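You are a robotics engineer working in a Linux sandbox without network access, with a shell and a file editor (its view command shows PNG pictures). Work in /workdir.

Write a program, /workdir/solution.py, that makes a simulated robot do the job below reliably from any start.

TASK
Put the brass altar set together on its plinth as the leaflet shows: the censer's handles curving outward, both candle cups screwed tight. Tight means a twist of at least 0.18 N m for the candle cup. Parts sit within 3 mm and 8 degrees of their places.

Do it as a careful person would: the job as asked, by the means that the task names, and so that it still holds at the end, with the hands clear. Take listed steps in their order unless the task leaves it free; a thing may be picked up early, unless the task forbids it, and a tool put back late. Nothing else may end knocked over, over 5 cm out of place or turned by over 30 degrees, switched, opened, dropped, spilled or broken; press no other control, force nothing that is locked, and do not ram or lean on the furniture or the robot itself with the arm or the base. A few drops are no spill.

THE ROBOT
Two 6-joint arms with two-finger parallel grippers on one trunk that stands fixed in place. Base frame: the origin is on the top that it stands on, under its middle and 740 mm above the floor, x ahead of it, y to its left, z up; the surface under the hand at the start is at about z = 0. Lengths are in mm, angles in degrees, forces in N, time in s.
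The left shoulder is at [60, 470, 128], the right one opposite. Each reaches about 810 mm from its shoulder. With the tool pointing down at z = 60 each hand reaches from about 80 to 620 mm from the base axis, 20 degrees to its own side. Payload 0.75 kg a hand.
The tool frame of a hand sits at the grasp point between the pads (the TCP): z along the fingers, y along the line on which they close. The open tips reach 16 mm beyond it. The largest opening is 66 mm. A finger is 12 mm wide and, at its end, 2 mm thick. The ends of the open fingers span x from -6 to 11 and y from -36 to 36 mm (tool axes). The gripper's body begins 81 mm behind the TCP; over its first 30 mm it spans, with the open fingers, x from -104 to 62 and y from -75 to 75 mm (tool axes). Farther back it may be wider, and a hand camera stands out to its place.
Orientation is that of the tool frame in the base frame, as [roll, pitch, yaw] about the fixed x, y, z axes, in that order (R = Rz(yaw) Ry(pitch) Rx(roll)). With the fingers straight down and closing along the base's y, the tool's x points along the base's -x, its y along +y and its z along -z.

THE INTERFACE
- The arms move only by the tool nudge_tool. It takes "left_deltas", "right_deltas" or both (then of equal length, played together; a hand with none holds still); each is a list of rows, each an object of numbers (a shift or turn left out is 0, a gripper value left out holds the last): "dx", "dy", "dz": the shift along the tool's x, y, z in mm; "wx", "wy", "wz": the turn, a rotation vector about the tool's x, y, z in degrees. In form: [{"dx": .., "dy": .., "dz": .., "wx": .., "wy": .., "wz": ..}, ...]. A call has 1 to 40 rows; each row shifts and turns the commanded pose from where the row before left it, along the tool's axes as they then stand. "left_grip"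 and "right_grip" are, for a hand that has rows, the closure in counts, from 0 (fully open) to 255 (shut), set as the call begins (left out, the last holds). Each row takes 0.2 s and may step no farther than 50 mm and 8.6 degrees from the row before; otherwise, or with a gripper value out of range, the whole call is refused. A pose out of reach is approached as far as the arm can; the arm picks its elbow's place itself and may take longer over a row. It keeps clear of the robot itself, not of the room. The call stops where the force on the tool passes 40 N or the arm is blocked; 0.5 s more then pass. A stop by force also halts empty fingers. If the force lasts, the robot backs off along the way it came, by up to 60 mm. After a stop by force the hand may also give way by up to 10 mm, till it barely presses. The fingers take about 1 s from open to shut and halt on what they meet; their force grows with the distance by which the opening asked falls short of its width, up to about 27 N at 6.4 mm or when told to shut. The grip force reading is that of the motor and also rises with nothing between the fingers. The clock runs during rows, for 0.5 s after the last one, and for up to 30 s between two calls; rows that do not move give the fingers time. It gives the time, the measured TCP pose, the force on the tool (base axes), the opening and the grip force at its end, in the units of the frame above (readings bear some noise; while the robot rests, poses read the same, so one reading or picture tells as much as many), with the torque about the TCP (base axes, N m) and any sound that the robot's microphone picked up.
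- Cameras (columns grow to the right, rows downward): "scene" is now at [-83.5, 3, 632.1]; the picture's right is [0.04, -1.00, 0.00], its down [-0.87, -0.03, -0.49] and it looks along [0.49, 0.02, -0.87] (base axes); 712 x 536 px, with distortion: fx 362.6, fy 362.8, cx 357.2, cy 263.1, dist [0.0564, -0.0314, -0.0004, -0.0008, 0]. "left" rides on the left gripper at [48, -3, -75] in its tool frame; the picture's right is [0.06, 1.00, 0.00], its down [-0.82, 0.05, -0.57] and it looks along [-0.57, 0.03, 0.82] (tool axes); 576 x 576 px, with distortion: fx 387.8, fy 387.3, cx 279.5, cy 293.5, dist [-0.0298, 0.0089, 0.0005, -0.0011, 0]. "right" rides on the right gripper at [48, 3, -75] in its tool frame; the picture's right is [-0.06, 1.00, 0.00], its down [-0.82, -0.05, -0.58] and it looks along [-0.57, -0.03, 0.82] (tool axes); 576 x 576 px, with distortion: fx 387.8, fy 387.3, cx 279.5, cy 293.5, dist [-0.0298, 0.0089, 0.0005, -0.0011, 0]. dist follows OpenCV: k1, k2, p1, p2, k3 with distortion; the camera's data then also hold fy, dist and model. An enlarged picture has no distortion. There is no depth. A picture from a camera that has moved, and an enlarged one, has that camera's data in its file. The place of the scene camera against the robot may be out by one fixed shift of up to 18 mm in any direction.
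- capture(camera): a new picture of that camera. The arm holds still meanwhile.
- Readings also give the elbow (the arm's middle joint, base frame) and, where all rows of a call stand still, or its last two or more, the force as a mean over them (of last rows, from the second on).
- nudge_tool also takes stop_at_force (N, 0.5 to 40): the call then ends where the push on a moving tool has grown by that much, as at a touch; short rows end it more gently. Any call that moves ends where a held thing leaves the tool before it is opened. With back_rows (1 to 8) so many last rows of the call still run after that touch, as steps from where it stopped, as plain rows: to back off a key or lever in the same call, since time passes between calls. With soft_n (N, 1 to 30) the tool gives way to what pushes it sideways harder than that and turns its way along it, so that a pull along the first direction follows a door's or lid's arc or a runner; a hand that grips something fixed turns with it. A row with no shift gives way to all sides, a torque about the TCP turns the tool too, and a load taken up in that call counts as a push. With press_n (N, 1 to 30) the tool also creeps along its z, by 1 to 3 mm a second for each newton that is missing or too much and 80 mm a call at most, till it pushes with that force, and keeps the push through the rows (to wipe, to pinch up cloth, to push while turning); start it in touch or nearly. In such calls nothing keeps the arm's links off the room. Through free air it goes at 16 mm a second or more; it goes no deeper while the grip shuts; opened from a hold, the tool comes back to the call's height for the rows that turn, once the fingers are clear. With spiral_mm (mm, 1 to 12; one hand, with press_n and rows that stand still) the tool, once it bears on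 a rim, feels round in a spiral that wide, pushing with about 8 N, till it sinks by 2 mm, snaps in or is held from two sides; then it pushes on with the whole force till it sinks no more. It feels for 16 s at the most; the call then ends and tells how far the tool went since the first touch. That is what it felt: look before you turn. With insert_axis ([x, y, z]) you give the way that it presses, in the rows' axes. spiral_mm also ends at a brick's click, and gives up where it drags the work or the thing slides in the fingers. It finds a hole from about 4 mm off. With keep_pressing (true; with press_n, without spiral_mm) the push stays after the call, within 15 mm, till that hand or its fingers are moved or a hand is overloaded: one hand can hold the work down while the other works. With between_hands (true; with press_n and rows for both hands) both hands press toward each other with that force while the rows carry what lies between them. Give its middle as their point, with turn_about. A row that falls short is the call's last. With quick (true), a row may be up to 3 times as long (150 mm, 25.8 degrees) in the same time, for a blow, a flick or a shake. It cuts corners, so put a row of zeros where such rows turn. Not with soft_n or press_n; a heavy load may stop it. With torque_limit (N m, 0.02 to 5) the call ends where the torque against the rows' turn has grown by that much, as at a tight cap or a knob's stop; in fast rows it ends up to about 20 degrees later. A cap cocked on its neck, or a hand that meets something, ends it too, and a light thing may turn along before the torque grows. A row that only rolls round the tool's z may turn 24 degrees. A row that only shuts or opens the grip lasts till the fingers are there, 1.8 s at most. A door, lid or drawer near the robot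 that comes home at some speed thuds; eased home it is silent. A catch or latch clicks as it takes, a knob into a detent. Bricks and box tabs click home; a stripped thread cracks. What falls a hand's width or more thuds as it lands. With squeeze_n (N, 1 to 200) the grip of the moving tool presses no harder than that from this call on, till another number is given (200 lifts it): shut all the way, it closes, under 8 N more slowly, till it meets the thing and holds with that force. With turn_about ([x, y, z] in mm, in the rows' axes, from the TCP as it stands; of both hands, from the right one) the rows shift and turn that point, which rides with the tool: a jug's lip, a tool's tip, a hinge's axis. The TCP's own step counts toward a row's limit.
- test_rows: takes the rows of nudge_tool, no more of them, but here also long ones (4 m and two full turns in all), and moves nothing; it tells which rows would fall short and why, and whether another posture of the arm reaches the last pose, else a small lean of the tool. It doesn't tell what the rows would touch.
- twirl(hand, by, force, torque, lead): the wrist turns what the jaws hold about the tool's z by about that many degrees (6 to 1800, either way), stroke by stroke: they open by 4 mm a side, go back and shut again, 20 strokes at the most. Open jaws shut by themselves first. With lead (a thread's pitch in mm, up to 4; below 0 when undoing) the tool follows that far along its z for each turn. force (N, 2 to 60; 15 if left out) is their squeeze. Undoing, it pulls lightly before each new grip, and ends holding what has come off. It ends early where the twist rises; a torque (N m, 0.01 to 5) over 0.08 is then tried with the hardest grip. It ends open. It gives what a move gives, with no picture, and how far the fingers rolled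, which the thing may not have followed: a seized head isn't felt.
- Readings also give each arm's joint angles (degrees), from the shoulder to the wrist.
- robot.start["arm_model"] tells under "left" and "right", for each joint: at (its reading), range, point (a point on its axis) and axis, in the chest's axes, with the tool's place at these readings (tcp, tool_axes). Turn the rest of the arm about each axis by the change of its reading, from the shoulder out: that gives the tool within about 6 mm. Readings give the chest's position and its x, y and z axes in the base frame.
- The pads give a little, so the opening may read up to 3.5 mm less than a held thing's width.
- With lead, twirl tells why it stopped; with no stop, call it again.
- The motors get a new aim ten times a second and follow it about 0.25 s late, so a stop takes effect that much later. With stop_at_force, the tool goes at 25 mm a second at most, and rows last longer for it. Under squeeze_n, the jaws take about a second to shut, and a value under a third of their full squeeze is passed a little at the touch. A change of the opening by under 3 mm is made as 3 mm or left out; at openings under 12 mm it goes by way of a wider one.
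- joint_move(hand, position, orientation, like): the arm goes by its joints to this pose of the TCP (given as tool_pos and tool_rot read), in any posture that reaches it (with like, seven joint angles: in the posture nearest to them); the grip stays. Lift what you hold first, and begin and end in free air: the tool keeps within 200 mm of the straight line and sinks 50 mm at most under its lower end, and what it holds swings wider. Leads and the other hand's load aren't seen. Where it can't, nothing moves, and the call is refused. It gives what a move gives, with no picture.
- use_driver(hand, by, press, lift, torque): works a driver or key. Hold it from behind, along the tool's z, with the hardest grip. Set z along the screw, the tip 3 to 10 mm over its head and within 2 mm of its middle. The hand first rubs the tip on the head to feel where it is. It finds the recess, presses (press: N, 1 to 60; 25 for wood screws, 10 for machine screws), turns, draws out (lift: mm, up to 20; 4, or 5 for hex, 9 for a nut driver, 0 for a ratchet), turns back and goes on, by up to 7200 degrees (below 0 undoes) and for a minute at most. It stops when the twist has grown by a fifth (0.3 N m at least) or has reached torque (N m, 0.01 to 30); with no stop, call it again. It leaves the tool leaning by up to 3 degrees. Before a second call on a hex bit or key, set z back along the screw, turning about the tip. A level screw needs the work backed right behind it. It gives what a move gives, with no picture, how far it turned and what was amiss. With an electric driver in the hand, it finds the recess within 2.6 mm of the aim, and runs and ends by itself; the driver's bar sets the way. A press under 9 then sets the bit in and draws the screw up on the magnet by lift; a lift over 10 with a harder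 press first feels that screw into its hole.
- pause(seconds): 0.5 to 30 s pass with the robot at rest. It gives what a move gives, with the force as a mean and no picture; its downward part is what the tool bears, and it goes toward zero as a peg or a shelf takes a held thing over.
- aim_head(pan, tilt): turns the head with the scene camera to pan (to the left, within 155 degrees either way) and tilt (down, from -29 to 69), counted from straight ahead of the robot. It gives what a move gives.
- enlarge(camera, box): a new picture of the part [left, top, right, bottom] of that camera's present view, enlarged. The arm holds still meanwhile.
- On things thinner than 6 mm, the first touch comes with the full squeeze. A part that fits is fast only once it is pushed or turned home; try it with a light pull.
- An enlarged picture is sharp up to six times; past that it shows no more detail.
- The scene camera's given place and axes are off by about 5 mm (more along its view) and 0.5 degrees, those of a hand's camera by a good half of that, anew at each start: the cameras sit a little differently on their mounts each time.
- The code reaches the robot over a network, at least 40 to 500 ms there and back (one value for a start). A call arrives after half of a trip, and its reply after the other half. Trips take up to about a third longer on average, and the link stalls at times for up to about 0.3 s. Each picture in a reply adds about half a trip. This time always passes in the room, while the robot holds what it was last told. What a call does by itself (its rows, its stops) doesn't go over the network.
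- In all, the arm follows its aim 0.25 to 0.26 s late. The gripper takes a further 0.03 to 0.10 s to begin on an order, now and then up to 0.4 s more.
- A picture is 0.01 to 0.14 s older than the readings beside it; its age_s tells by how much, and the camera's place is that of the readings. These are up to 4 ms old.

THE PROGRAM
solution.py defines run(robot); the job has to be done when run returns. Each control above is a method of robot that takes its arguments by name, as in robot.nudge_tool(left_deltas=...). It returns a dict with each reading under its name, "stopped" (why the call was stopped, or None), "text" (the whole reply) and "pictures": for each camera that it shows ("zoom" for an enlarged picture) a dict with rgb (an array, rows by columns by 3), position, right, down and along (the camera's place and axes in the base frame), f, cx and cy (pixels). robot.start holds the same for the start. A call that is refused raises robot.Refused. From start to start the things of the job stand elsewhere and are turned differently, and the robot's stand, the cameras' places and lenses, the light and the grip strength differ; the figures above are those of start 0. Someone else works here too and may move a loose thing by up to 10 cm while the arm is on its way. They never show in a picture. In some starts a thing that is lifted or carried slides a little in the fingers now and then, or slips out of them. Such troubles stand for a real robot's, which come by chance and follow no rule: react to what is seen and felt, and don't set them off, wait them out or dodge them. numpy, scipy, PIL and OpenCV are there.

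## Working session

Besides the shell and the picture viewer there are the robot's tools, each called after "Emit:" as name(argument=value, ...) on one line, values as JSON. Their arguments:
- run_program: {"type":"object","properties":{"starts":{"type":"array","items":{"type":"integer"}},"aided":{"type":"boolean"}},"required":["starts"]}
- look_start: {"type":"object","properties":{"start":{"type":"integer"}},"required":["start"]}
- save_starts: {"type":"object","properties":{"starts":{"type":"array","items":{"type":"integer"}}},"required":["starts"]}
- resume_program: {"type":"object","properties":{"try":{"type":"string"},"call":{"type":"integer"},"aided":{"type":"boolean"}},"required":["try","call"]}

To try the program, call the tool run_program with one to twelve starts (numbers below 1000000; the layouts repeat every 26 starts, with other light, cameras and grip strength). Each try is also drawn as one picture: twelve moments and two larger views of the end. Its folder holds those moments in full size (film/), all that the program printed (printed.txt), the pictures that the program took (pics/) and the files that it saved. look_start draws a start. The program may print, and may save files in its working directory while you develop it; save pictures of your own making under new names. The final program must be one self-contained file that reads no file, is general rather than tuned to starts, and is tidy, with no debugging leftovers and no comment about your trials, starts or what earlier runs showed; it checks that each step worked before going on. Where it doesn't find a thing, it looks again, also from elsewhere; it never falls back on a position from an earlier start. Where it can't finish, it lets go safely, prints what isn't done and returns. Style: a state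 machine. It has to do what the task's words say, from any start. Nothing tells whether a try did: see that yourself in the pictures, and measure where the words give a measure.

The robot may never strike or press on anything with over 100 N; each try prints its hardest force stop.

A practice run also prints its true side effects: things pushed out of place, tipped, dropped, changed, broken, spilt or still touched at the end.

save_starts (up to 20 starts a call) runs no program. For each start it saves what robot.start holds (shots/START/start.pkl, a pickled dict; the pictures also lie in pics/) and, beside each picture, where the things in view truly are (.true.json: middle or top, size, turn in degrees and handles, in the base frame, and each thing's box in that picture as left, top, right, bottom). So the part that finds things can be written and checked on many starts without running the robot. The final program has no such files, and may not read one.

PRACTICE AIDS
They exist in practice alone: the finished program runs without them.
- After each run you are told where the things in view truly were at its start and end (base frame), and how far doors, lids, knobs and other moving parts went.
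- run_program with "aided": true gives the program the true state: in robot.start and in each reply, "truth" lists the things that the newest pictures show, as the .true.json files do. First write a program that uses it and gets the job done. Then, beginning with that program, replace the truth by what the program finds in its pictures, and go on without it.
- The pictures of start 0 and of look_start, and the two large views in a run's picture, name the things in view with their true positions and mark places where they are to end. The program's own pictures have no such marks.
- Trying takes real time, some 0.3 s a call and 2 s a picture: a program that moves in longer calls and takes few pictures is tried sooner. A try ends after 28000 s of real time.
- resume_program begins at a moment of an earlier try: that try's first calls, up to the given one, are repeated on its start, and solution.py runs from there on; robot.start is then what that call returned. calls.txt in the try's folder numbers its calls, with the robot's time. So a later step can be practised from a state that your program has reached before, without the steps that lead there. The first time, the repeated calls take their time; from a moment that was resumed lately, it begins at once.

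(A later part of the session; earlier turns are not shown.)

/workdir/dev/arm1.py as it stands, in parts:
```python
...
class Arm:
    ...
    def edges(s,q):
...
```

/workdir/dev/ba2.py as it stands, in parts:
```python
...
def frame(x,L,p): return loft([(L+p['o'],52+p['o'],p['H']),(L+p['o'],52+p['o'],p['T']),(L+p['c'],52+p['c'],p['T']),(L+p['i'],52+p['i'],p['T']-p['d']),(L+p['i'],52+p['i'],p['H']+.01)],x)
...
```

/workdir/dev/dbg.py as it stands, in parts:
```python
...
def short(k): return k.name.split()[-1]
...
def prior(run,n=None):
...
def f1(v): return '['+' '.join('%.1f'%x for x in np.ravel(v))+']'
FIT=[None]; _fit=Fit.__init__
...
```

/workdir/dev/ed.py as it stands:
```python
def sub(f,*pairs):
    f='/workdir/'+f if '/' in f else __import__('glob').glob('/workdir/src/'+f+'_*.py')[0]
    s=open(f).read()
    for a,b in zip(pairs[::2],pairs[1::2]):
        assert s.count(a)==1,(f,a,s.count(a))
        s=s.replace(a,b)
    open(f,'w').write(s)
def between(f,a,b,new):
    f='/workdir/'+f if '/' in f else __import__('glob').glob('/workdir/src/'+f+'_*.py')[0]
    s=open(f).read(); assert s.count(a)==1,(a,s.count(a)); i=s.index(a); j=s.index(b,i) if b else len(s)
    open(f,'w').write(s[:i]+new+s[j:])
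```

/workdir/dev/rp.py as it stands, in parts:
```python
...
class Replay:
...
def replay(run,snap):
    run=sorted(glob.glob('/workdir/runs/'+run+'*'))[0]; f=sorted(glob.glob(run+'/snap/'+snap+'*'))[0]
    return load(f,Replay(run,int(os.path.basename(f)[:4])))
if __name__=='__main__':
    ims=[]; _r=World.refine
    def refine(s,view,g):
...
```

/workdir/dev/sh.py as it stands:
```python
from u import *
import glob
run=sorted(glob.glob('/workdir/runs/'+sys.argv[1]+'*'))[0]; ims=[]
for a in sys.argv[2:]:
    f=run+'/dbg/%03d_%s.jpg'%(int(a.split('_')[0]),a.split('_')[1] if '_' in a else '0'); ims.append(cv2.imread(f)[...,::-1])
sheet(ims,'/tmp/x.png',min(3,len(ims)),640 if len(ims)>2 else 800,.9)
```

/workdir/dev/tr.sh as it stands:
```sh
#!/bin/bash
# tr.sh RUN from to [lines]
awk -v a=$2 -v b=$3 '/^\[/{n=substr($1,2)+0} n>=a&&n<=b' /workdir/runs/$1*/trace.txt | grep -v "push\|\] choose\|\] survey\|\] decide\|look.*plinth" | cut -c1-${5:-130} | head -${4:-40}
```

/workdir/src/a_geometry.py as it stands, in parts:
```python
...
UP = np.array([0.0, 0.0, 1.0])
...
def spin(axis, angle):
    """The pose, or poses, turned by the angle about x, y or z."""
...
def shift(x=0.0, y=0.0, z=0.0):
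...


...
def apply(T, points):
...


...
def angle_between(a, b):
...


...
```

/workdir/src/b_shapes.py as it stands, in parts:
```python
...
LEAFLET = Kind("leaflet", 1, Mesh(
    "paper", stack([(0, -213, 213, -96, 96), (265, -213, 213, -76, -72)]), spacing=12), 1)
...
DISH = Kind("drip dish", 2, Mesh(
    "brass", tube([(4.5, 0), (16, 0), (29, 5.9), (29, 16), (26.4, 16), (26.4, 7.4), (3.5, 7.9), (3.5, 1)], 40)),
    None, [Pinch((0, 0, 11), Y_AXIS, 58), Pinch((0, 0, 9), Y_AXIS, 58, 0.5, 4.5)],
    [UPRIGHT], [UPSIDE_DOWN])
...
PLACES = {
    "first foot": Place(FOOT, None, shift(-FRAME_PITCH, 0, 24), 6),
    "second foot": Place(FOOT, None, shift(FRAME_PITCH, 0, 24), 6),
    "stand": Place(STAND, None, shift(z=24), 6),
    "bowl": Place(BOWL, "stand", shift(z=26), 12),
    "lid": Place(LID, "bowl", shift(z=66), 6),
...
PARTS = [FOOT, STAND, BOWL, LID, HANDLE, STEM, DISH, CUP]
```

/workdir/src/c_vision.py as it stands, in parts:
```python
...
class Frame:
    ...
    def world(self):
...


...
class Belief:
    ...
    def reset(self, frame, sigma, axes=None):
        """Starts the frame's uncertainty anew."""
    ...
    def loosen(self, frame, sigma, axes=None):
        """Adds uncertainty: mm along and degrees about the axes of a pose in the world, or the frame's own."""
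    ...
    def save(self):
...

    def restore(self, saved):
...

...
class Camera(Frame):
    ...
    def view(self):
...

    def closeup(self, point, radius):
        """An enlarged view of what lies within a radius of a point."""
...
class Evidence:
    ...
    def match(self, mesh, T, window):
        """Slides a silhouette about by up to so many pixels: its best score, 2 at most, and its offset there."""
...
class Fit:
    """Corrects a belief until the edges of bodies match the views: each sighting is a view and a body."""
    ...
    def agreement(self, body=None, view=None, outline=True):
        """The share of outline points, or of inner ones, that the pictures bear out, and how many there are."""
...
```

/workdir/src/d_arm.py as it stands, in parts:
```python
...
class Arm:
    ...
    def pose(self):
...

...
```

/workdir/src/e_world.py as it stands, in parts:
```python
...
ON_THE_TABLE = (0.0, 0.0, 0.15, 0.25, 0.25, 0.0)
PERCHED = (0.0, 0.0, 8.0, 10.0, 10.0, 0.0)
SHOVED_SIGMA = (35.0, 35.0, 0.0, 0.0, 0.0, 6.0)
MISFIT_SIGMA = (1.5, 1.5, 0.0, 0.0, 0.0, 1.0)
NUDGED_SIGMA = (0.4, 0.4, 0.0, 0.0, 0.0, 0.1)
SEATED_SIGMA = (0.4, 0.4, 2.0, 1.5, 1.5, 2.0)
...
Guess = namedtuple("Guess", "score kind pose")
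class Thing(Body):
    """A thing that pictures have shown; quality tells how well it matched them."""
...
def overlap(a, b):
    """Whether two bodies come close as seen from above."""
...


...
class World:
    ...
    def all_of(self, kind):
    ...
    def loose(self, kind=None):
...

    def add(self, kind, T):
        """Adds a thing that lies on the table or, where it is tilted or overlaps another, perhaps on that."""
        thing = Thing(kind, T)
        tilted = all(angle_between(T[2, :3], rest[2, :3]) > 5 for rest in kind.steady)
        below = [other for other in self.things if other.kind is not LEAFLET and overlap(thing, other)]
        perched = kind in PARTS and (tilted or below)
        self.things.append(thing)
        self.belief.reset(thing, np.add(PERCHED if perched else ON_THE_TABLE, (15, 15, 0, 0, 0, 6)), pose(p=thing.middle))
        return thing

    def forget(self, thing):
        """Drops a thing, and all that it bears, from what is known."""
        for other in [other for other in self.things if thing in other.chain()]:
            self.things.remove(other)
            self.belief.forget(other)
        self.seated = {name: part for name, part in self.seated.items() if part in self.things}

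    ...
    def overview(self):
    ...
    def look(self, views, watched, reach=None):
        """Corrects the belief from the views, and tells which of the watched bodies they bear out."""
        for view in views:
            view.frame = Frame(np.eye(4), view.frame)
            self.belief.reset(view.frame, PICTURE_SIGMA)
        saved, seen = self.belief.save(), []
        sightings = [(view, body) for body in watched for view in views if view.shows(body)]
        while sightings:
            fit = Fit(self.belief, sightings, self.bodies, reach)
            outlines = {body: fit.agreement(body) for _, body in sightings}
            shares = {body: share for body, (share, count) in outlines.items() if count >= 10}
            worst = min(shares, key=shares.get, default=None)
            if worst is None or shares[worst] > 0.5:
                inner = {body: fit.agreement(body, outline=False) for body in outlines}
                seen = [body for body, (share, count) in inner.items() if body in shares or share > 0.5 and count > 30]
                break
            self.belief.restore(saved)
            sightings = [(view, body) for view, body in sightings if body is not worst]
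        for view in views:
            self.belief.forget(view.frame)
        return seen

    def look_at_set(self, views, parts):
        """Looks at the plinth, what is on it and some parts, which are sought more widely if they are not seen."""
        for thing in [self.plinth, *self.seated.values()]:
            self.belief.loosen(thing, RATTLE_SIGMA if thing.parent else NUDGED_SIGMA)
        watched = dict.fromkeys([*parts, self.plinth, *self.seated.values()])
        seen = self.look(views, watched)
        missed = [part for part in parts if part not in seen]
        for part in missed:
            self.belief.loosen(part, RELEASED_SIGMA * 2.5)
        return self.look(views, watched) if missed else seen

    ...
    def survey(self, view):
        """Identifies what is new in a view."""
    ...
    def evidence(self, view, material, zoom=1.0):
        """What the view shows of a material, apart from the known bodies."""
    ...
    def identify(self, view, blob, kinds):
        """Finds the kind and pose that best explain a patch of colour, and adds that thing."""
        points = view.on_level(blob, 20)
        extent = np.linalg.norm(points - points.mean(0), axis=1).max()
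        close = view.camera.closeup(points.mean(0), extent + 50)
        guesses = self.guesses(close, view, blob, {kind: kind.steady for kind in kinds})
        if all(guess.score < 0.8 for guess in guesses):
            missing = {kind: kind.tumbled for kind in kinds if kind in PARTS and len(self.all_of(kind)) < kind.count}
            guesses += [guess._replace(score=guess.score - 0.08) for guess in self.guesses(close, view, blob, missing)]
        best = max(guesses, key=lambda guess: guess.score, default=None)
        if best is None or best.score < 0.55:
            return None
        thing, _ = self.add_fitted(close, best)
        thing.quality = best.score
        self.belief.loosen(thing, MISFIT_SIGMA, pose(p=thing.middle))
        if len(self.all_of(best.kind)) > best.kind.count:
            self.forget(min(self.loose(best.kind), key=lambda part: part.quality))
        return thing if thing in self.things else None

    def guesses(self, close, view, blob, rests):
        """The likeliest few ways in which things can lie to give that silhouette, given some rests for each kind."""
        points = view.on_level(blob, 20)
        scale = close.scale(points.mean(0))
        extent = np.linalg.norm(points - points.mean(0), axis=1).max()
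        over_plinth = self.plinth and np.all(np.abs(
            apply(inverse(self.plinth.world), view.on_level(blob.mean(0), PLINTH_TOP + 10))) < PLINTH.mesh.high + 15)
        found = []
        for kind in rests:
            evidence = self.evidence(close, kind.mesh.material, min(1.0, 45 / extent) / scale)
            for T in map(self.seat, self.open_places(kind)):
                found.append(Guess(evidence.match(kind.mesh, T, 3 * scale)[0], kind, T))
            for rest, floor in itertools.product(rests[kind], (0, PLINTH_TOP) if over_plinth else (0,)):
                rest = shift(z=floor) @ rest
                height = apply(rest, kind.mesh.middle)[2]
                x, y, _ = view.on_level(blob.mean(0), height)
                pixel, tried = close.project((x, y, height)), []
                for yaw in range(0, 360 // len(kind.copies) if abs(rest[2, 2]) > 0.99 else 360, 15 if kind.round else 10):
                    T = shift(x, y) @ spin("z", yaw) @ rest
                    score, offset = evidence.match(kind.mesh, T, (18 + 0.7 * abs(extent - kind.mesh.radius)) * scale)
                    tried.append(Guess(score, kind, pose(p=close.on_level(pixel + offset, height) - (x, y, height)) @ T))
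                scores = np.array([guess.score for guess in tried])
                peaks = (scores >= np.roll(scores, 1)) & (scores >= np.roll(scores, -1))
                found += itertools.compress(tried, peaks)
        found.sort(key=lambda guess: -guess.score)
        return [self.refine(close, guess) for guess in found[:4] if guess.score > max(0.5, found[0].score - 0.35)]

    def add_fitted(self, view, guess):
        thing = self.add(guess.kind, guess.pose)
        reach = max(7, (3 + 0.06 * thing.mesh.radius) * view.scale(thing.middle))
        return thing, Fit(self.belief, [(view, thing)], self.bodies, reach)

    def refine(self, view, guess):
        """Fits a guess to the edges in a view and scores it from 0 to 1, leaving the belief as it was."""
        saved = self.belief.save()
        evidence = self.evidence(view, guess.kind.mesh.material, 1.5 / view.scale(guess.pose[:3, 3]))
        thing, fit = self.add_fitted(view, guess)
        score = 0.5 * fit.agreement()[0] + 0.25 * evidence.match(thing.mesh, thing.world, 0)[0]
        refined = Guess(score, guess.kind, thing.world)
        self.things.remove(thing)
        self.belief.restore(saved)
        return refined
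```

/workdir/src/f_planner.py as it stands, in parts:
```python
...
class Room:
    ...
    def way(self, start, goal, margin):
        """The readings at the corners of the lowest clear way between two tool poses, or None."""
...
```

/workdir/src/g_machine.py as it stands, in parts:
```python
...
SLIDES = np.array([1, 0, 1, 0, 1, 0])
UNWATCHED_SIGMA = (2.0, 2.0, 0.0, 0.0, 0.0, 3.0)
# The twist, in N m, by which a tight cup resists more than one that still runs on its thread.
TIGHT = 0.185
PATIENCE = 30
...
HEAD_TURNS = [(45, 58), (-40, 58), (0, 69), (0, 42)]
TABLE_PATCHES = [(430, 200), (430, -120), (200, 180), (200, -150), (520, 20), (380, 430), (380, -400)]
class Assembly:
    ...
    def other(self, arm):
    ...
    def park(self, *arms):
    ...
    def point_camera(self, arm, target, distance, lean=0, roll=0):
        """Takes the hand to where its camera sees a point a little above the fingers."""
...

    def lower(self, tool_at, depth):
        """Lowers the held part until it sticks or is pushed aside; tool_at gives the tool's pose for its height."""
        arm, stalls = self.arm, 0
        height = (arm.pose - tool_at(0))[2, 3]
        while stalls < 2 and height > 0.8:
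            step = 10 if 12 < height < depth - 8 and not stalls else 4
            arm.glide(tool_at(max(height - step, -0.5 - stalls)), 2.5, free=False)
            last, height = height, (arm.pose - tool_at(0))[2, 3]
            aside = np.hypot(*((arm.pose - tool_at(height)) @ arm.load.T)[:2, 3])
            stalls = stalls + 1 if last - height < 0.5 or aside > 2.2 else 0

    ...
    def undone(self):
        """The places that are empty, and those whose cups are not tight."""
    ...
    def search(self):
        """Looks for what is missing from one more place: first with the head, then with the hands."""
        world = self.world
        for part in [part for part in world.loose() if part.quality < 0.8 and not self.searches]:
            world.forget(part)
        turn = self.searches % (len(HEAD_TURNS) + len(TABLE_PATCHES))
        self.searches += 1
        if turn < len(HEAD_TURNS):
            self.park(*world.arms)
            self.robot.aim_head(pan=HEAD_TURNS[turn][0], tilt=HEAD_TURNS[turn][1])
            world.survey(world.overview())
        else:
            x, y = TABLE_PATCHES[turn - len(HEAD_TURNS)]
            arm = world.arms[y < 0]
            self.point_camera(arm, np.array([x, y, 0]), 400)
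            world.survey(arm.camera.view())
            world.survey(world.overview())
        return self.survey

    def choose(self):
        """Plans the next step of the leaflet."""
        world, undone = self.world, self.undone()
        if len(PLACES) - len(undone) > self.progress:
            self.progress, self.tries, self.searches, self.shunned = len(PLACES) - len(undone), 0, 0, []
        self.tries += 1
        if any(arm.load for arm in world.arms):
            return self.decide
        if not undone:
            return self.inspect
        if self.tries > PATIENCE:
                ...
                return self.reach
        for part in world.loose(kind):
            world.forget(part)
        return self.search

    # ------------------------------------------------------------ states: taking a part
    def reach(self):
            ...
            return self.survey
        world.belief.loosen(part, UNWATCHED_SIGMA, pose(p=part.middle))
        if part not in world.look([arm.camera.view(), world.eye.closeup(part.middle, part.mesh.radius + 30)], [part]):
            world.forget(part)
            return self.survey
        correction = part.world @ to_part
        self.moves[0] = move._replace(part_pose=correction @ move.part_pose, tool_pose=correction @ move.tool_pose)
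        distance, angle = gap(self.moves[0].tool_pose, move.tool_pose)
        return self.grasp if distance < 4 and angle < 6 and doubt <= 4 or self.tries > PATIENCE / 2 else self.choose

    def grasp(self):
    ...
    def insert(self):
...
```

```bash
cd /workdir/dev && ./tr.sh 023*15 483 680 75 105; python sh.py 023*15 86_0 86_1 89_0 97_0 112_0 112_1
```

```text
   forget handle [152.1 6.3 -17.9]
[483 968s 868r] search 
   found handle q0.83 [145.1 6.5 -5.3] tilt 72
   forget handle [145.1 6.5 -5.3]
[491 993s 885r] search 
   found handle q0.62 [140.8 2.3 2.0] tilt 130
[496 1004s 901r] reach take:r49 set :r30 take:r0 offe:r30 rece:l61 seat:l10 second handle
   look 72 s6.6  NOT handle
   forget handle [140.8 2.3 2.0]
   found handle q0.61 [148.4 4.8 -9.5] tilt 46
[506 1026s 919r] reach take:l24 seat:l20 second handle
   look 74 s4.7  NOT handle
   forget handle [148.4 4.8 -9.5]
   found handle q0.60 [152.0 6.3 -18.1] tilt 72
   forget handle [152.0 6.3 -18.1]
[518 1062s 942r] search 
   found handle q0.62 [145.8 5.5 -4.6] tilt 71
[523 1076s 954r] reach take:l39 seat:l30 second handle
   look 77 s4.0  NOT handle
   forget handle [145.8 5.5 -4.6]
   found handle q0.61 [138.1 1.5 8.6] tilt 134
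[537 1135s 993r] reach take:r47 set :r30 take:r0 offe:r30 rece:l61 seat:l10 second handle
   look 79 s5.5  NOT handle
   forget handle [138.1 1.5 8.6]
   found handle q0.61 [150.7 6.2 -15.0] tilt 72
   forget handle [150.7 6.2 -15.0]
[547 1169s 1016r] search 
   found handle q0.70 [130.2 -6.5 4.8] tilt 162
[552 1184s 1030r] reach take:r16 offe:r101 rece:l66 seat:l10 second handle
   look 82 s3.3  NOT handle
   forget handle [130.2 -6.5 4.8]
   found handle q0.60 [151.0 6.3 -15.9] tilt 72
   forget handle [151.0 6.3 -15.9]
[564 1214s 1052r] search 
   found handle q0.61 [159.0 8.9 -28.7] tilt 58
   forget handle [159.0 8.9 -28.7]
[573 1244s 1071r] search 
   forget cup [341.2 -228.0 15.9]
   found nothing at [348.8 -230.3 20.0] n290
   found handle q0.60 [146.7 5.9 -4.6] tilt 72
[583 1274s 1096r] reach take:l42 seat:l30 second handle
   look 86 s3.0 handle:56/0 
[589 1295s 1108r] reach take:l39 seat:l30 second handle
   look 87 s4.3  NOT handle
   forget handle [145.7 6.5 1.2]
   found handle q0.61 [143.9 8.2 14.2] tilt 128
[602 1330s 1131r] reach take:r36 offe:r92 rece:l69 seat:l2 second handle
   look 89 s1.3 handle:65/60 
[608 1355s 1144r] reach take:r35 offe:r92 rece:l69 seat:l2 second handle
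   look 90 s1.2 handle:46/64 
[614 1362s 1150r] grasp 
Trouble in 'grasp': the hand does not get to the censer handle
[623 1380s 1160r] recover 
   forget handle [143.4 8.4 16.3]
   found handle q0.81 [155.8 22.6 -6.5] tilt 72
   forget handle [155.8 22.6 -6.5]
[630 1403s 1176r] search 
   found handle q0.82 [155.8 22.6 -6.5] tilt 72
   forget handle [155.8 22.6 -6.5]
[639 1432s 1197r] search 
   found handle q0.81 [155.7 22.6 -6.3] tilt 72
   forget handle [155.7 22.6 -6.3]
[648 1457s 1215r] search 
   found handle q0.81 [155.7 22.6 -6.5] tilt 73
   forget handle [155.7 22.6 -6.5]
[657 1482s 1233r] search 
   found handle q0.81 [155.4 22.6 -5.9] tilt 72
   forget handle [155.4 22.6 -5.9]
[666 1507s 1251r] search 
   found handle q0.82 [154.9 22.6 -4.8] tilt 72
[675 1532s 1271r] reach take:l43 seat:l30 second handle
   look 97 s3.1 handle:59/0 
```

View /tmp/x.png

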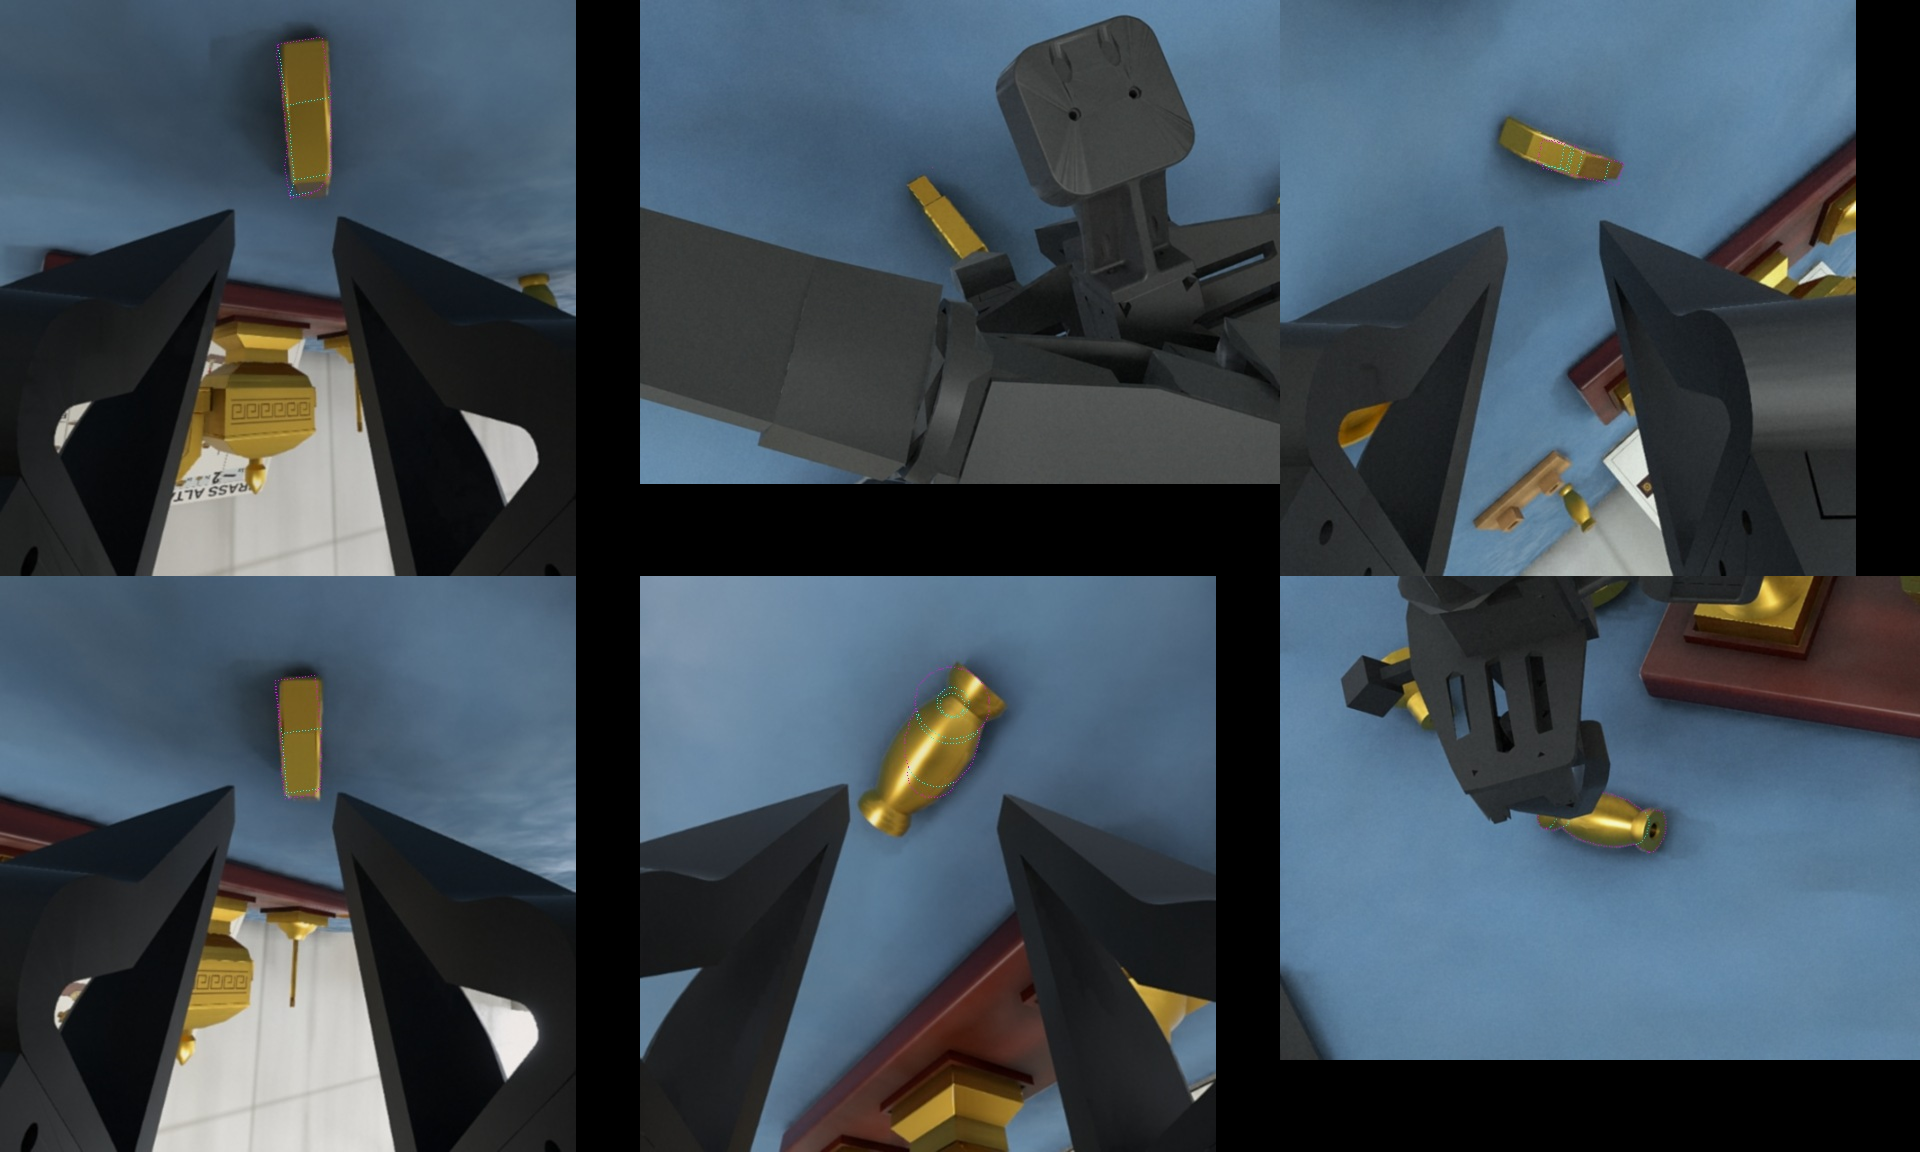

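```bash
cd /workdir/dev && cat > /tmp/e.py <<'EOF'
import sys; sys.path.insert(0,'/workdir/dev')
from ed import *
between('e','    def add(self, kind, T):','    def forget(self, thing):','''    def perched(self, thing):
        """Whether a part may be lying on something else."""
        others = [other for other in self.things if other is not thing and other.kind is not LEAFLET]
        return thing.kind in PARTS and any(overlap(thing, other) for other in others)

    def add(self, kind, T):
        thing = Thing(kind, T)
        steady = any(angle_between(T[2, :3], rest[2, :3]) < 5 for rest in kind.steady)
        sigma = PERCHED if self.perched(thing) else ON_THE_TABLE if steady else FALLEN
        self.things.append(thing)
        self.belief.reset(thing, np.add(sigma, (15, 15, 0, 0, 0, 6)), pose(p=thing.middle))
        return thing

''')
sub('e','''PERCHED = (0.0''','''FALLEN = (0.0, 0.0, 1.5, 7.0, 7.0, 0.0)
PERCHED = (0.0''',
'''        guesses = self.guesses(close, view, blob, {kind: kind.steady for kind in kinds})
        if all(guess.score < 0.8 for guess in guesses):
            missing = {kind: kind.tumbled for kind in kinds if kind in PARTS and len(self.all_of(kind)) < kind.count}
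            guesses += [guess._replace(score=guess.score - 0.08) for guess in self.guesses(close, view, blob, missing)]
''','''        missing = [kind for kind in kinds if kind in PARTS and len(self.all_of(kind)) < kind.count]
        guesses = self.guesses(close, view, blob, {kind: kind.steady for kind in kinds})
        guesses += self.guesses(close, view, blob, {kind: kind.fallen for kind in missing}, 0.03)
        if all(guess.score < 0.75 for guess in guesses):
            guesses += self.guesses(close, view, blob, {kind: kind.tumbled for kind in missing}, 0.08)
''',
'''    def guesses(self, close, view, blob, rests):''','''    def guesses(self, close, view, blob, rests, handicap=0.0):''',
'''        return [self.refine(close, guess) for guess in found[:4] if guess.score > max(0.5, found[0].score - 0.35)]
''','''        refined = [self.refine(close, guess) for guess in found[:4] if guess.score > max(0.5, found[0].score - 0.35)]
        return [guess._replace(score=guess.score - handicap) for guess in refined]
''',
'''    def add_fitted(self, view, guess):
''','''    def add_fitted(self, view, guess):
        """Adds a guess, fits it to a view and slides it along the line of sight until the table bears it."""
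''',
'''        return thing, Fit(self.belief, [(view, thing)], self.bodies, reach)
''','''        fit = Fit(self.belief, [(view, thing)], self.bodies, reach)
        lowest, sight = apply(thing.world, thing.mesh.vertices)[:, 2].min(), thing.middle - view.frame.world[:3, 3]
        if thing.kind in PARTS and (lowest < 0 or not self.perched(thing)):
            thing.T = pose(p=-sight * lowest / sight[2]) @ thing.T
        return thing, fit
''',
'''        score = 0.5 * fit.agreement()[0] + 0.25 * evidence.match(thing.mesh, thing.world, 0)[0]
        refined = Guess(score, guess.kind, thing.world)
''','''        colour = evidence.match(thing.mesh, thing.world, 0)[0]
        refined = Guess(0.3 * fit.agreement()[0] + 0.2 * fit.agreement(outline=False)[0] + 0.25 * colour, *guess[1:2], thing.world)
'''.replace("        refined = Guess(0.3 * fit.agreement()[0] + 0.2 * fit.agreement(outline=False)[0] + 0.25 * colour, *guess[1:2], thing.world)\n",
"        score = 0.3 * fit.agreement()[0] + 0.2 * fit.agreement(outline=False)[0] + 0.25 * colour\n        refined = Guess(score, guess.kind, thing.world)\n"),
'''        """Corrects the belief from the views, and tells which of the watched bodies they bear out."""''',
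'''        """Corrects the belief from the views; tells which bodies they bear out, and what share of their inner edges."""''',
'''        saved, seen = self.belief.save(), []''','''        saved, seen = self.belief.save(), {}''',
'''                seen = [body for body, (share, count) in inner.items() if body in shares or share > 0.5 and count > 30]
''','''                seen = {body: share if count > 30 else 1.0 for body, (share, count) in inner.items()
                        if body in shares or share > 0.5 and count > 30}
''')
sub('g','''        if part not in world.look([arm.camera.view(), world.eye.closeup(part.middle, part.mesh.radius + 30)], [part]):
            world.forget(part)
            return self.survey
''','''        views = [arm.camera.view(), world.eye.closeup(part.middle, part.mesh.radius + 30)]
        if world.look(views, [part]).get(part, 0) < 0.35 * (self.tries < PATIENCE / 2) + 0.01:
            world.forget(part)
            world.survey(arm.camera.view())
            return self.survey
''')
EOF
python /tmp/e.py; python lint.py x; cat > t73.py <<'EOF'
"""Replays recorded surveys with the present code; lists what is found."""
from rp import *
import io,contextlib
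def go(run,snap):
    A,state=replay(run,snap); buf=io.StringIO(); t=time.time()
    with contextlib.redirect_stdout(buf):
        try: getattr(A,state)()
        except SystemExit as e: print('EXIT',e)
    return A,buf.getvalue(),time.time()-t
if __name__=='__main__':
  if sys.argv[1]=='first':
    for run in sorted(glob.glob('/workdir/runs/'+sys.argv[2]+'*')):
        r=os.path.basename(run); snap=[s for s in sorted(os.listdir(run+'/snap')) if 'survey' in s][0]
        A,txt,t=go(r,snap); w=A.world
        odd=[f'{short(p.kind)}{f1(p.middle)}t{angle_between(p.world[:3,2],UP):.0f}' for p in w.loose() if all(angle_between(p.world[2,:3],x[2,:3])>5 for x in p.kind.steady)]
        print(r,'%.0fs'%t,len(w.loose()),' '.join('%s%d'%(short(p.kind)[:2],100*p.quality) for p in w.things[1:]),'ODD' if odd else '',*odd,'EXIT' if 'EXIT' in txt or 'no such' in txt else '',flush=True)
  else:
    for a in sys.argv[1:]:
        r,n=a.split(':'); run=sorted(glob.glob('/workdir/runs/'+r+'*'))[0]
        snap=[s for s in sorted(os.listdir(run+'/snap')) if ('survey' in s or 'search' in s) and int(s[:4])>=int(n)][0]
        A,txt,t=go(r,snap); print(a,snap,'%.0fs'%t,' | '.join(l.strip() for l in txt.splitlines() if 'found' in l or 'EXIT' in l))
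EOF
(python t73.py first 020 > /tmp/o1 &  python t73.py first 019 > /tmp/o2; python t73.py first 023 >> /tmp/o2; wait); cat /tmp/o1 /tmp/o2
```

```text
undefined set()
no attr set()
unused [] []
long []
020_start58 23s 13 pl97 bl88 bo81 di95 st94 li87 di96 fo86 fo89 ha91 st88 st88 ha88 cu91 cu93  
020_start59 21s 13 pl97 bl89 bo91 st87 di93 li89 fo88 fo88 di96 cu92 ha85 cu87 st89 ha92 st93  
020_start60 21s 13 pl97 bl86 bo93 st93 li88 fo85 di95 fo88 di96 cu94 ha84 st91 ha89 st92 cu94  
020_start61 22s 13 pl96 bl89 bo90 st85 st97 li86 di95 fo87 fo87 di95 ha88 st90 ha90 cu90 cu88  
020_start62 20s 13 pl96 bl88 bo95 st90 di94 fo88 li84 fo89 di96 cu91 ha84 st89 ha89 st92 cu92  
020_start64 27s 13 pl96 bl87 bo73 st87 li93 fo89 fo86 di96 di95 ha81 cu91 ha88 st91 cu87 st93  
020_start65 18s 13 pl97 bl88 bo87 st93 di92 di93 fo91 li81 fo88 cu91 cu90 ha87 st89 ha85 st83  
020_start66 33s 11 pl97 bl88 bo91 st93 di96 fo87 di89 ha88 cu93 ha89 st91 st89 cu94  
019_start28 21s 13 pl97 bl89 bo94 st87 li85 di96 di94 fo89 fo87 cu87 st91 st93 ha87 ha90 cu92  
019_start30 20s 13 pl96 bl75 bo92 st92 fo82 li85 fo86 di94 di93 ha81 st88 cu89 cu90 st93 ha90 ODD handle[380.1 -158.4 15.0]t87 
019_start37 21s 13 pl97 bl79 bo94 li90 st95 di95 fo87 fo88 di96 ha78 cu93 st90 cu91 st93 ha87  
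019_start42 19s 13 pl96 bl89 bo94 fo83 st94 li85 di96 di94 fo86 cu89 st87 ha83 st88 cu89 ha84  
019_start44 19s 13 pl97 bl90 bo90 fo82 di91 st91 li87 fo90 di96 ha93 cu87 ha90 st87 cu94 st89  
019_start46 22s 13 pl97 bl76 bo88 st93 fo91 li83 fo83 di96 di96 st92 st87 cu90 cu92 ha82 ha89  
023_start15 17s 13 pl97 bl90 bo80 st95 di94 fo88 li92 fo90 di95 st90 cu90 ha91 cu92 st93 ha86  
023_start17 20s 13 pl96 bl89 bo89 st93 li92 di93 fo88 di95 fo89 st87 cu91 cu92 ha83 st90 ha88  
023_start19 16s 13 pl92 bl88 bo95 st96 fo86 li88 di95 di95 fo89 cu94 ha88 cu92 st87 st88 ha86  
023_start21 14s 13 pl94 bl90 bo92 fo86 st91 fo90 di94 di95 li77 ha90 st89 cu90 cu91 st93 ha88  
```

```bash
cd /workdir/dev && head -30 ../runs/020_start66/trace.txt | grep "found\|^\[" | cut -c1-80; for s in 15 17 19 21; do for n in $(grep -B3 "DROP" ../runs/023_start$s/trace.txt | grep '\] carry\|\] hand_over' | sed 's/\[\([0-9]*\).*/\1/'); do echo -n "023*$s:$n "; done; done > /tmp/args; python t73.py $(cat /tmp/args | sed 's/\*/_start/g') 020_start65:197 2>&1 | cut -c1-200
```

```text
[0 0s 0r] begin 
[12 20s 15r] survey 
   found plinth q0.99 [419.4 101.3 15.0] tilt 0
   found block q0.91 [465.6 -179.2 12.0] tilt 0
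   found bowl q0.92 [259.4 -76.1 36.0] tilt 0
   found stand q0.94 [204.9 223.7 18.9] tilt 0
   found foot q0.94 [295.5 521.2 54.5] tilt 0
   found lid q0.74 [454.2 377.8 30.1] tilt 0
   found dish q0.96 [470.4 -289.5 8.0] tilt 0
   found foot q0.91 [591.5 -182.3 54.5] tilt 0
   found dish q0.86 [573.8 515.1 8.1] tilt 179
   found handle q0.89 [123.9 -190.1 5.7] tilt 90
   found cup q0.93 [140.7 309.9 12.9] tilt 76
   found handle q0.91 [366.4 -218.9 5.8] tilt 90
   found stem q0.92 [337.7 360.6 28.0] tilt 0
   found stem q0.88 [184.5 143.6 28.0] tilt 0
   found cup q0.96 [225.3 61.6 12.9] tilt 76
[29 21s 42r] calibrate 
[31 37s 47r] calibrate 
[33 42s 50r] calibrate 
[35 48s 55r] calibrate 
[38 61s 64r] calibrate 
023_start15:152 0157_survey.pkl 1s found stand q0.95 [293.8 -89.4 19.2] tilt 0
023_start15:233 0238_survey.pkl 1s found bowl q0.85 [275.5 65.2 30.4] tilt 57
023_start15:311 0317_survey.pkl 1s found lid q0.81 [506.9 234.6 30.3] tilt 0
023_start15:406 0411_survey.pkl 4s found handle q0.69 [142.3 5.8 7.2] tilt 70
023_start15:749 0754_survey.pkl 1s found stem q0.88 [254.8 303.5 12.7] tilt 94
023_start15:902 0907_survey.pkl 1s found dish q0.86 [366.4 442.4 8.0] tilt 180
023_start17:142 0147_survey.pkl 2s found dish q0.94 [226.3 -96.1 8.1] tilt 0 | found foot q0.89 [327.0 -161.2 54.5] tilt 0
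023_start17:216 0221_survey.pkl 2s found stand q0.83 [277.2 151.8 19.5] tilt 1 | found cup q0.93 [330.5 245.5 12.7] tilt 76
023_start17:332 0337_survey.pkl 1s found lid q0.94 [540.2 376.9 30.4] tilt 0
023_start17:394 0399_survey.pkl 1s found handle q0.92 [202.6 -23.6 5.9] tilt 90
023_start17:418 0423_survey.pkl 1s found handle q0.84 [158.6 0.2 16.5] tilt 92
023_start19:67 0072_survey.pkl 1s found foot q0.89 [248.3 -155.1 54.5] tilt 0
023_start19:237 0242_survey.pkl 1s found bowl q0.89 [214.8 22.4 29.2] tilt 58
023_start19:312 0317_survey.pkl 4s found lid q0.78 [368.8 269.6 44.7] tilt 20
023_start19:383 0388_survey.pkl 1s found handle q0.91 [229.7 -197.7 5.8] tilt 90
023_start19:407 0412_survey.pkl 1s found handle q0.85 [238.0 -144.1 5.9] tilt 90
023_start19:619 0624_survey.pkl 1s found stem q0.87 [274.6 -25.2 12.7] tilt 93
023_start19:758 0763_survey.pkl 1s found dish q0.96 [309.8 -181.1 8.1] tilt 0
023_start19:831 0836_survey.pkl 1s found cup q0.93 [440.2 541.7 12.9] tilt 76
023_start19:856 0861_survey.pkl 1s found cup q0.88 [447.5 417.8 13.0] tilt 76
023_start21:199 0204_survey.pkl 1s found bowl q0.77 [365.4 77.7 38.5] tilt 8
023_start21:347 0352_survey.pkl 1s found handle q0.84 [347.7 24.3 6.0] tilt 90
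023_start21:548 0553_survey.pkl 1s found stem q0.84 [546.5 -119.3 12.8] tilt 94
023_start21:796 0801_survey.pkl 1s found dish q0.92 [360.2 241.8 8.0] tilt 180
020_start65:197 0198_survey.pkl 0s 
```

```bash
cd /workdir/dev && python rp.py 020_start66 0012 2>&1 | cut -c1-100 | sed -n 1,60p | grep -v "plinth\|block"; grep -n "dish" ../runs/020_start66/trace.txt | grep "found\|forget"
```

```text
0012 survey
      guess bowl 1.86 -> 0.91 [259.3 -76.0 36.1] tilt 0
      guess bowl 1.60 -> 0.64 [287.6 -80.7 30.6] tilt 65
      guess bowl 1.54 -> 0.51 [272.8 -84.7 39.4] tilt 176
      guess bowl 1.54 -> 0.51 [275.0 -80.2 28.9] tilt 76
      guess bowl 1.44 -> 0.48 [262.1 -81.5 30.6] tilt 78
   found bowl q0.91 [259.3 -76.1 36.1] tilt 0
      guess stand 1.75 -> 0.94 [204.7 223.4 19.1] tilt 0
      guess stand 1.69 -> 0.76 [194.2 215.4 22.9] tilt 172
   found stand q0.94 [204.7 223.6 19.2] tilt 0
      guess lid 0.65 -> 0.35 [406.3 367.5 30.2] tilt 0
      guess foot 0.65 -> 0.29 [373.9 362.6 54.5] tilt 0
      guess stand 0.57 -> 0.17 [428.3 375.0 19.0] tilt 0
      guess lid 0.64 -> 0.21 [406.1 363.8 26.8] tilt 151
      guess handle 0.62 -> 0.16 [435.5 397.4 6.1] tilt 70
      guess foot 0.58 -> 0.39 [401.6 365.3 26.4] tilt 92
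      guess stem 0.57 -> 0.13 [427.0 392.1 12.8] tilt 94
      guess foot 0.76 -> 0.47 [369.3 354.6 62.5] tilt 16
      guess handle 0.75 -> 0.18 [409.3 381.9 35.4] tilt 162
      guess handle 0.72 -> 0.14 [421.3 386.9 33.1] tilt 18
      guess foot 0.72 -> 0.46 [390.0 374.1 45.7] tilt 70
   found nothing at [443.8 369.1 20.0] n433
      guess handle 0.58 -> 0.17 [288.6 498.0 5.8] tilt 90
      guess handle 0.57 -> 0.18 [306.8 511.9 5.8] tilt 90
      guess handle 0.56 -> 0.15 [288.7 497.0 5.8] tilt 90
      guess lid 0.56 -> 0.13 [318.3 527.0 30.2] tilt 0
      guess handle 0.69 -> 0.18 [309.6 502.6 15.9] tilt 90
      guess lid 0.66 -> 0.14 [328.1 507.3 21.3] tilt 133
      guess handle 0.62 -> 0.17 [288.4 497.8 6.1] tilt 70
      guess stem 0.60 -> 0.14 [320.4 507.0 12.8] tilt 94
      guess handle 0.75 -> 0.19 [291.1 485.4 30.7] tilt 126
      guess handle 0.74 -> 0.18 [313.7 503.7 15.3] tilt 90
      guess handle 0.73 -> 0.20 [300.0 490.1 29.5] tilt 36
      guess handle 0.72 -> 0.20 [304.5 494.1 27.7] tilt 144
   found nothing at [287.6 512.5 20.0] n398
      guess dish 1.89 -> 0.97 [470.2 -289.8 8.0] tilt 0
      guess dish 1.87 -> 0.90 [475.7 -292.8 8.3] tilt 179
   found dish q0.97 [470.2 -289.7 8.1] tilt 0
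      guess foot 1.64 -> 0.87 [591.0 -182.3 54.5] tilt 0
      guess foot 1.32 -> 0.55 [610.2 -188.2 34.1] tilt 86
      guess foot 1.28 -> 0.41 [595.0 -206.9 17.6] tilt 106
      guess foot 1.23 -> 0.46 [522.7 -156.8 25.6] tilt 97
      guess dish 1.22 -> 0.40 [589.1 -178.2 9.9] tilt 176
   found foot q0.87 [591.0 -182.4 54.6] tilt 0
      guess dish 1.88 -> 0.89 [566.6 509.5 8.0] tilt 0
      guess dish 1.89 -> 0.87 [572.2 514.0 8.2] tilt 180
   found dish q0.89 [566.7 509.6 8.0] tilt 0
      guess handle 1.61 -> 0.89 [123.6 -190.5 5.9] tilt 90
      guess handle 1.26 -> 0.57 [121.3 -197.7 6.5] tilt 70
      guess handle 1.19 -> 0.51 [123.4 -194.7 14.2] tilt 56
      guess handle 1.16 -> 0.57 [114.7 -195.9 18.9] tilt 84
      guess stem 1.01 -> 0.37 [129.2 -192.6 17.0] tilt 104
   found handle q0.89 [123.7 -190.5 5.9] tilt 90
      guess cup 1.65 -> 0.94 [140.0 309.3 12.9] tilt 76
      guess cup 1.36 -> 0.51 [138.2 307.3 12.9] tilt 76
      guess cup 1.36 -> 0.47 [137.4 308.4 12.9] tilt 76
13:   found dish q0.96 [470.4 -289.5 8.0] tilt 0
15:   found dish q0.86 [573.8 515.1 8.1] tilt 179
415:   forget dish [569.8 518.0 8.1]
417:   found dish q0.84 [571.3 507.4 8.1] tilt 180
421:   forget dish [571.3 507.4 8.1]
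425:   found dish q0.85 [566.1 508.8 8.0] tilt 0
```

```bash
cd /workdir/dev && cat > t74.py <<'EOF'
"""Dish either way up in the looks of 'reach'."""
from dbg import *
import re
out=[]
for run in sorted(glob.glob('/workdir/runs/02[03]*'))+sorted(glob.glob('/workdir/runs/019*')):
    if not os.path.exists(run+'/trace.txt'): continue
    st=None
    for l in open(run+'/trace.txt'):
        if l.startswith('['): st=l.split()[3]; d='dish' in l
        m=re.match(r'   look (\d+) ',l)
        if m and st=='reach' and d:
            w,views,watched,a=prior(run+'/see/%03d.prior'%int(m[1]))
            p=watched[0]; p.mesh=p.kind.mesh; sh=[]
            if p.kind is not DISH: continue
            tilt=angle_between(p.world[:3,2],UP)
            for T in (np.eye(4),shift(z=16)@spin('y',180)):
                saved=w.belief.save(); p.T=p.T@T; w.belief.loosen(p,(4,4,0,0,0,0),pose(p=p.middle))
                s=w.look(views,[p]).get(p,0); f=FIT[0]; sh.append('%d(%d/%d)'%(100*s,*(100*f.agreement(p,v,False)[0] for v in views))); w.belief.restore(saved)
            out.append('%s:%s t%d %s'%(run[-2:],m[1],tilt,' '.join(sh)))
for i in range(0,len(out),4): print(' | '.join(out[i:i+4]))
EOF
python t74.py
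```

```text
58:78 t0 97(99/94) 54(25/65) | 58:84 t0 92(95/83) 62(12/97) | 58:86 t0 93(93/0) 100(16/0) | 59:82 t0 87(88/84) 58(55/61)
59:88 t0 96(98/92) 46(17/58) | 60:78 t0 92(100/83) 41(15/60) | 60:84 t0 94(90/100) 62(61/63) | 61:78 t0 95(100/90) 60(62/59)
61:84 t0 95(97/93) 52(23/64) | 62:76 t0 96(98/93) 58(54/61) | 62:82 t0 99(100/99) 57(27/67) | 64:78 t0 97(96/99) 60(56/64)
64:84 t0 94(96/91) 47(0/64) | 66:87 t0 94(98/88) 45(8/64) | 66:95 t0 100(100/100) 44(17/78) | 15:124 t0 98(100/96) 35(14/56)
15:127 t0 50(48/62) 71(61/100) | 15:134 t0 29(25/37) 94(90/100) | 15:145 t4 30(25/37) 94(92/96) | 19:95 t0 94(98/87) 47(12/88)
19:101 t0 96(100/91) 61(55/66) | 19:104 t0 93(98/85) 65(50/81) | 21:110 t0 93(100/85) 46(19/66) | 21:113 t0 30(22/40) 98(96/100)
21:119 t0 94(100/87) 56(22/66) | 28:80 t0 94(100/85) 74(52/100) | 28:86 t0 92(98/87) 55(11/66) | 30:77 t0 93(98/82) 72(51/100)
30:83 t0 99(99/100) 61(25/90) | 37:79 t0 98(99/97) 41(12/70) | 37:85 t0 92(100/83) 53(17/66) | 42:98 t0 93(99/82) 74(54/100)
42:104 t0 96(100/92) 42(15/60) | 44:91 t0 100(100/100) 42(59/4) | 44:97 t0 68(45/93) 38(12/61) | 46:76 t0 99(99/99) 59(60/59)
46:82 t0 98(98/97) 51(26/59)
```

```bash
cd /workdir/dev && cat > /tmp/e.py <<'EOF'
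import sys; sys.path.insert(0,'/workdir/dev')
from ed import *
sub('e','''    def look_at_set(self, views, parts):''','''    def look_closely(self, views, part):
        """Looks at a loose part, and tells what share of its inner edges the views bear out.

        A dish has much the same outline either way up, so both ways are tried, with a leaning to the upright one."""
        self.belief.loosen(part, UNWATCHED_SIGMA * (2 if part.kind is DISH else 1), pose(p=part.middle))
        if part.kind is DISH:
            saved, merits, rests = self.belief.save(), [], [part.T, part.T @ DISH.fallen[0]]
            for rest in rests:
                part.T = rest
                merits.append(self.look(views, [part]).get(part, 0) + 0.18 * rest[2, 2])
                self.belief.restore(saved)
            part.T = rests[np.argmax(merits)]
        return self.look(views, [part]).get(part, 0)

    def look_at_set(self, views, parts):''',
'''NUDGED_SIGMA =''','''UNWATCHED_SIGMA = np.array([2.0, 2.0, 0.0, 0.0, 0.0, 3.0])
NUDGED_SIGMA =''')
sub('g','''UNWATCHED_SIGMA = (2.0, 2.0, 0.0, 0.0, 0.0, 3.0)
''','',
'''        world.belief.loosen(part, UNWATCHED_SIGMA, pose(p=part.middle))
        views = [arm.camera.view(), world.eye.closeup(part.middle, part.mesh.radius + 30)]
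        if world.look(views, [part]).get(part, 0) < 0.35 * (self.tries < PATIENCE / 2) + 0.01:
''','''        views = [arm.camera.view(), world.eye.closeup(part.middle, part.mesh.radius + 30)]
        fussy = self.tries < PATIENCE / 2
        if world.look_closely(views, part) < (0.35 if fussy else 0.05):
''',
'''        return self.grasp if distance < 4 and angle < 6 and doubt <= 4 or self.tries > PATIENCE / 2 else self.choose
''','''        as_planned = distance < 4 and angle < 6 and doubt <= 4 if fussy else angle < 20
        return self.grasp if as_planned else self.choose
''',
'''        turn = self.searches % (len(HEAD_TURNS) + len(TABLE_PATCHES))
        self.searches += 1
        if turn < len(HEAD_TURNS):
            self.park(*world.arms)
            self.robot.aim_head(pan=HEAD_TURNS[turn][0], tilt=HEAD_TURNS[turn][1])
            world.survey(world.overview())
        else:
            x, y = TABLE_PATCHES[turn - len(HEAD_TURNS)]
            arm = world.arms[y < 0]
            self.point_camera(arm, np.array([x, y, 0]), 400)
            world.survey(arm.camera.view())
            world.survey(world.overview())
        return self.survey
''','''        turn = self.searches % (len(HEAD_TURNS) + len(TABLE_PATCHES))
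        self.searches += 1
        if turn < len(HEAD_TURNS):
            self.park(*world.arms)
            self.robot.aim_head(pan=HEAD_TURNS[turn][0], tilt=HEAD_TURNS[turn][1])
        else:
            self.survey_by_hand(np.r_[TABLE_PATCHES[turn - len(HEAD_TURNS)], 0], 400)
        world.survey(world.overview())
        return self.survey

    def examine(self):
        """Takes a fresh look, from near by, at a part for which there seems to be no way."""
        parts = self.world.loose(PLACES[self.undone()[0]].kind)
        part = parts[self.tries // 2 % len(parts)]
        self.world.forget(part)
        self.survey_by_hand(part.middle, 260)
        return self.survey
''',
'''        for part in world.loose(kind):
            world.forget(part)
        return self.search
''','''        return self.search if self.tries % 2 and len(world.all_of(kind)) < kind.count else self.examine
''',
'''    def lower(self, tool_at, depth):''','''    def survey_by_hand(self, target, distance):
        arm = self.world.arms[int(target[1] < 0)]
        self.point_camera(arm, target, distance, roll=(0, 50, -50)[self.tries % 3])
        self.world.survey(arm.camera.view())

    def lower(self, tool_at, depth):''')
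EOF
python /tmp/e.py; python lint.py x; grep -n "" ../runs/023_start15/calls.txt | sed -n 208,216p | cut -c1-200;  ./tr.sh 023*15 195 236 30 120; ./tr.sh 023*15 800 850 30 120
```

```text
undefined set()
no attr set()
unused [] []
long []
208:208 379.7 s joint_move
209:209 381.1 s aim_head
210:210 381.5 s capture
211:211 382.3 s enlarge
212:212 394.0 s nudge_tool
213:213 396.3 s nudge_tool
214:214 397.5 s joint_move
215:215 404.4 s nudge_tool
216:216 405.6 s joint_move
[197 354s 321r] release 
      offset [-0.5 -0.2 -0.1 -0.2 -0.0 0.3]
[202 360s 329r] reach take:l0 seat:l0 bowl
   forget bowl [206.9 5.8 35.9]
   found bowl q0.58 [139.1 -15.5 61.9] tilt 63
[211 381s 346r] reach take:l30 seat:l40 bowl
Trouble in 'reach': the left arm has not followed its way
[213 396s 353r] recover 
   forget bowl [139.1 -15.5 61.9]
   found bowl q0.65 [129.6 -22.5 36.0] tilt 0
[219 407s 364r] reach take:l0 seat:l0 bowl
   look 34 s1.9 bowl:100/81 
[224 422s 373r] grasp 
      shut 55.7 of 56 force 29.5
   look 35 s0.3 bowl:100 
[233 436s 383r] carry seat:l0 bowl
Trouble in 'carry': DROP bowl
[803 1771s 1492r] reach take:l3 offe:l95 rece:r45 set :r0 take:l0 seat:l1 second stem
   look 112 s3.0 stem:26/98 
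   forget stem [258.5 306.9 5.2]
[811 1790s 1504r] search 
   found stem q0.86 [256.6 305.2 7.6] tilt 129
   forget stem [256.6 305.2 7.6]
[818 1804s 1515r] search 
   found stem q0.84 [258.8 305.1 6.6] tilt 141
   forget stem [258.9 305.1 6.6]
[823 1812s 1523r] search 
   found stem q0.81 [254.4 303.5 10.0] tilt 137
[828 1819s 1530r] reach take:l4 offe:l95 rece:r45 set :r0 take:l0 seat:l1 second stem
   look 116 s3.3 stem:24/96 
   forget stem [257.8 307.0 5.0]
[833 1829s 1537r] search 
   found stem q0.87 [257.7 304.6 12.0] tilt 87
[840 1843s 1547r] reach take:l37 seat:l49 second stem
   look 118 s2.2 stem:90/96 
[846 1858s 1557r] grasp 
      shut 22.7 of 25.3 force 30.0
   look 119 s0.4 stem:100 
```

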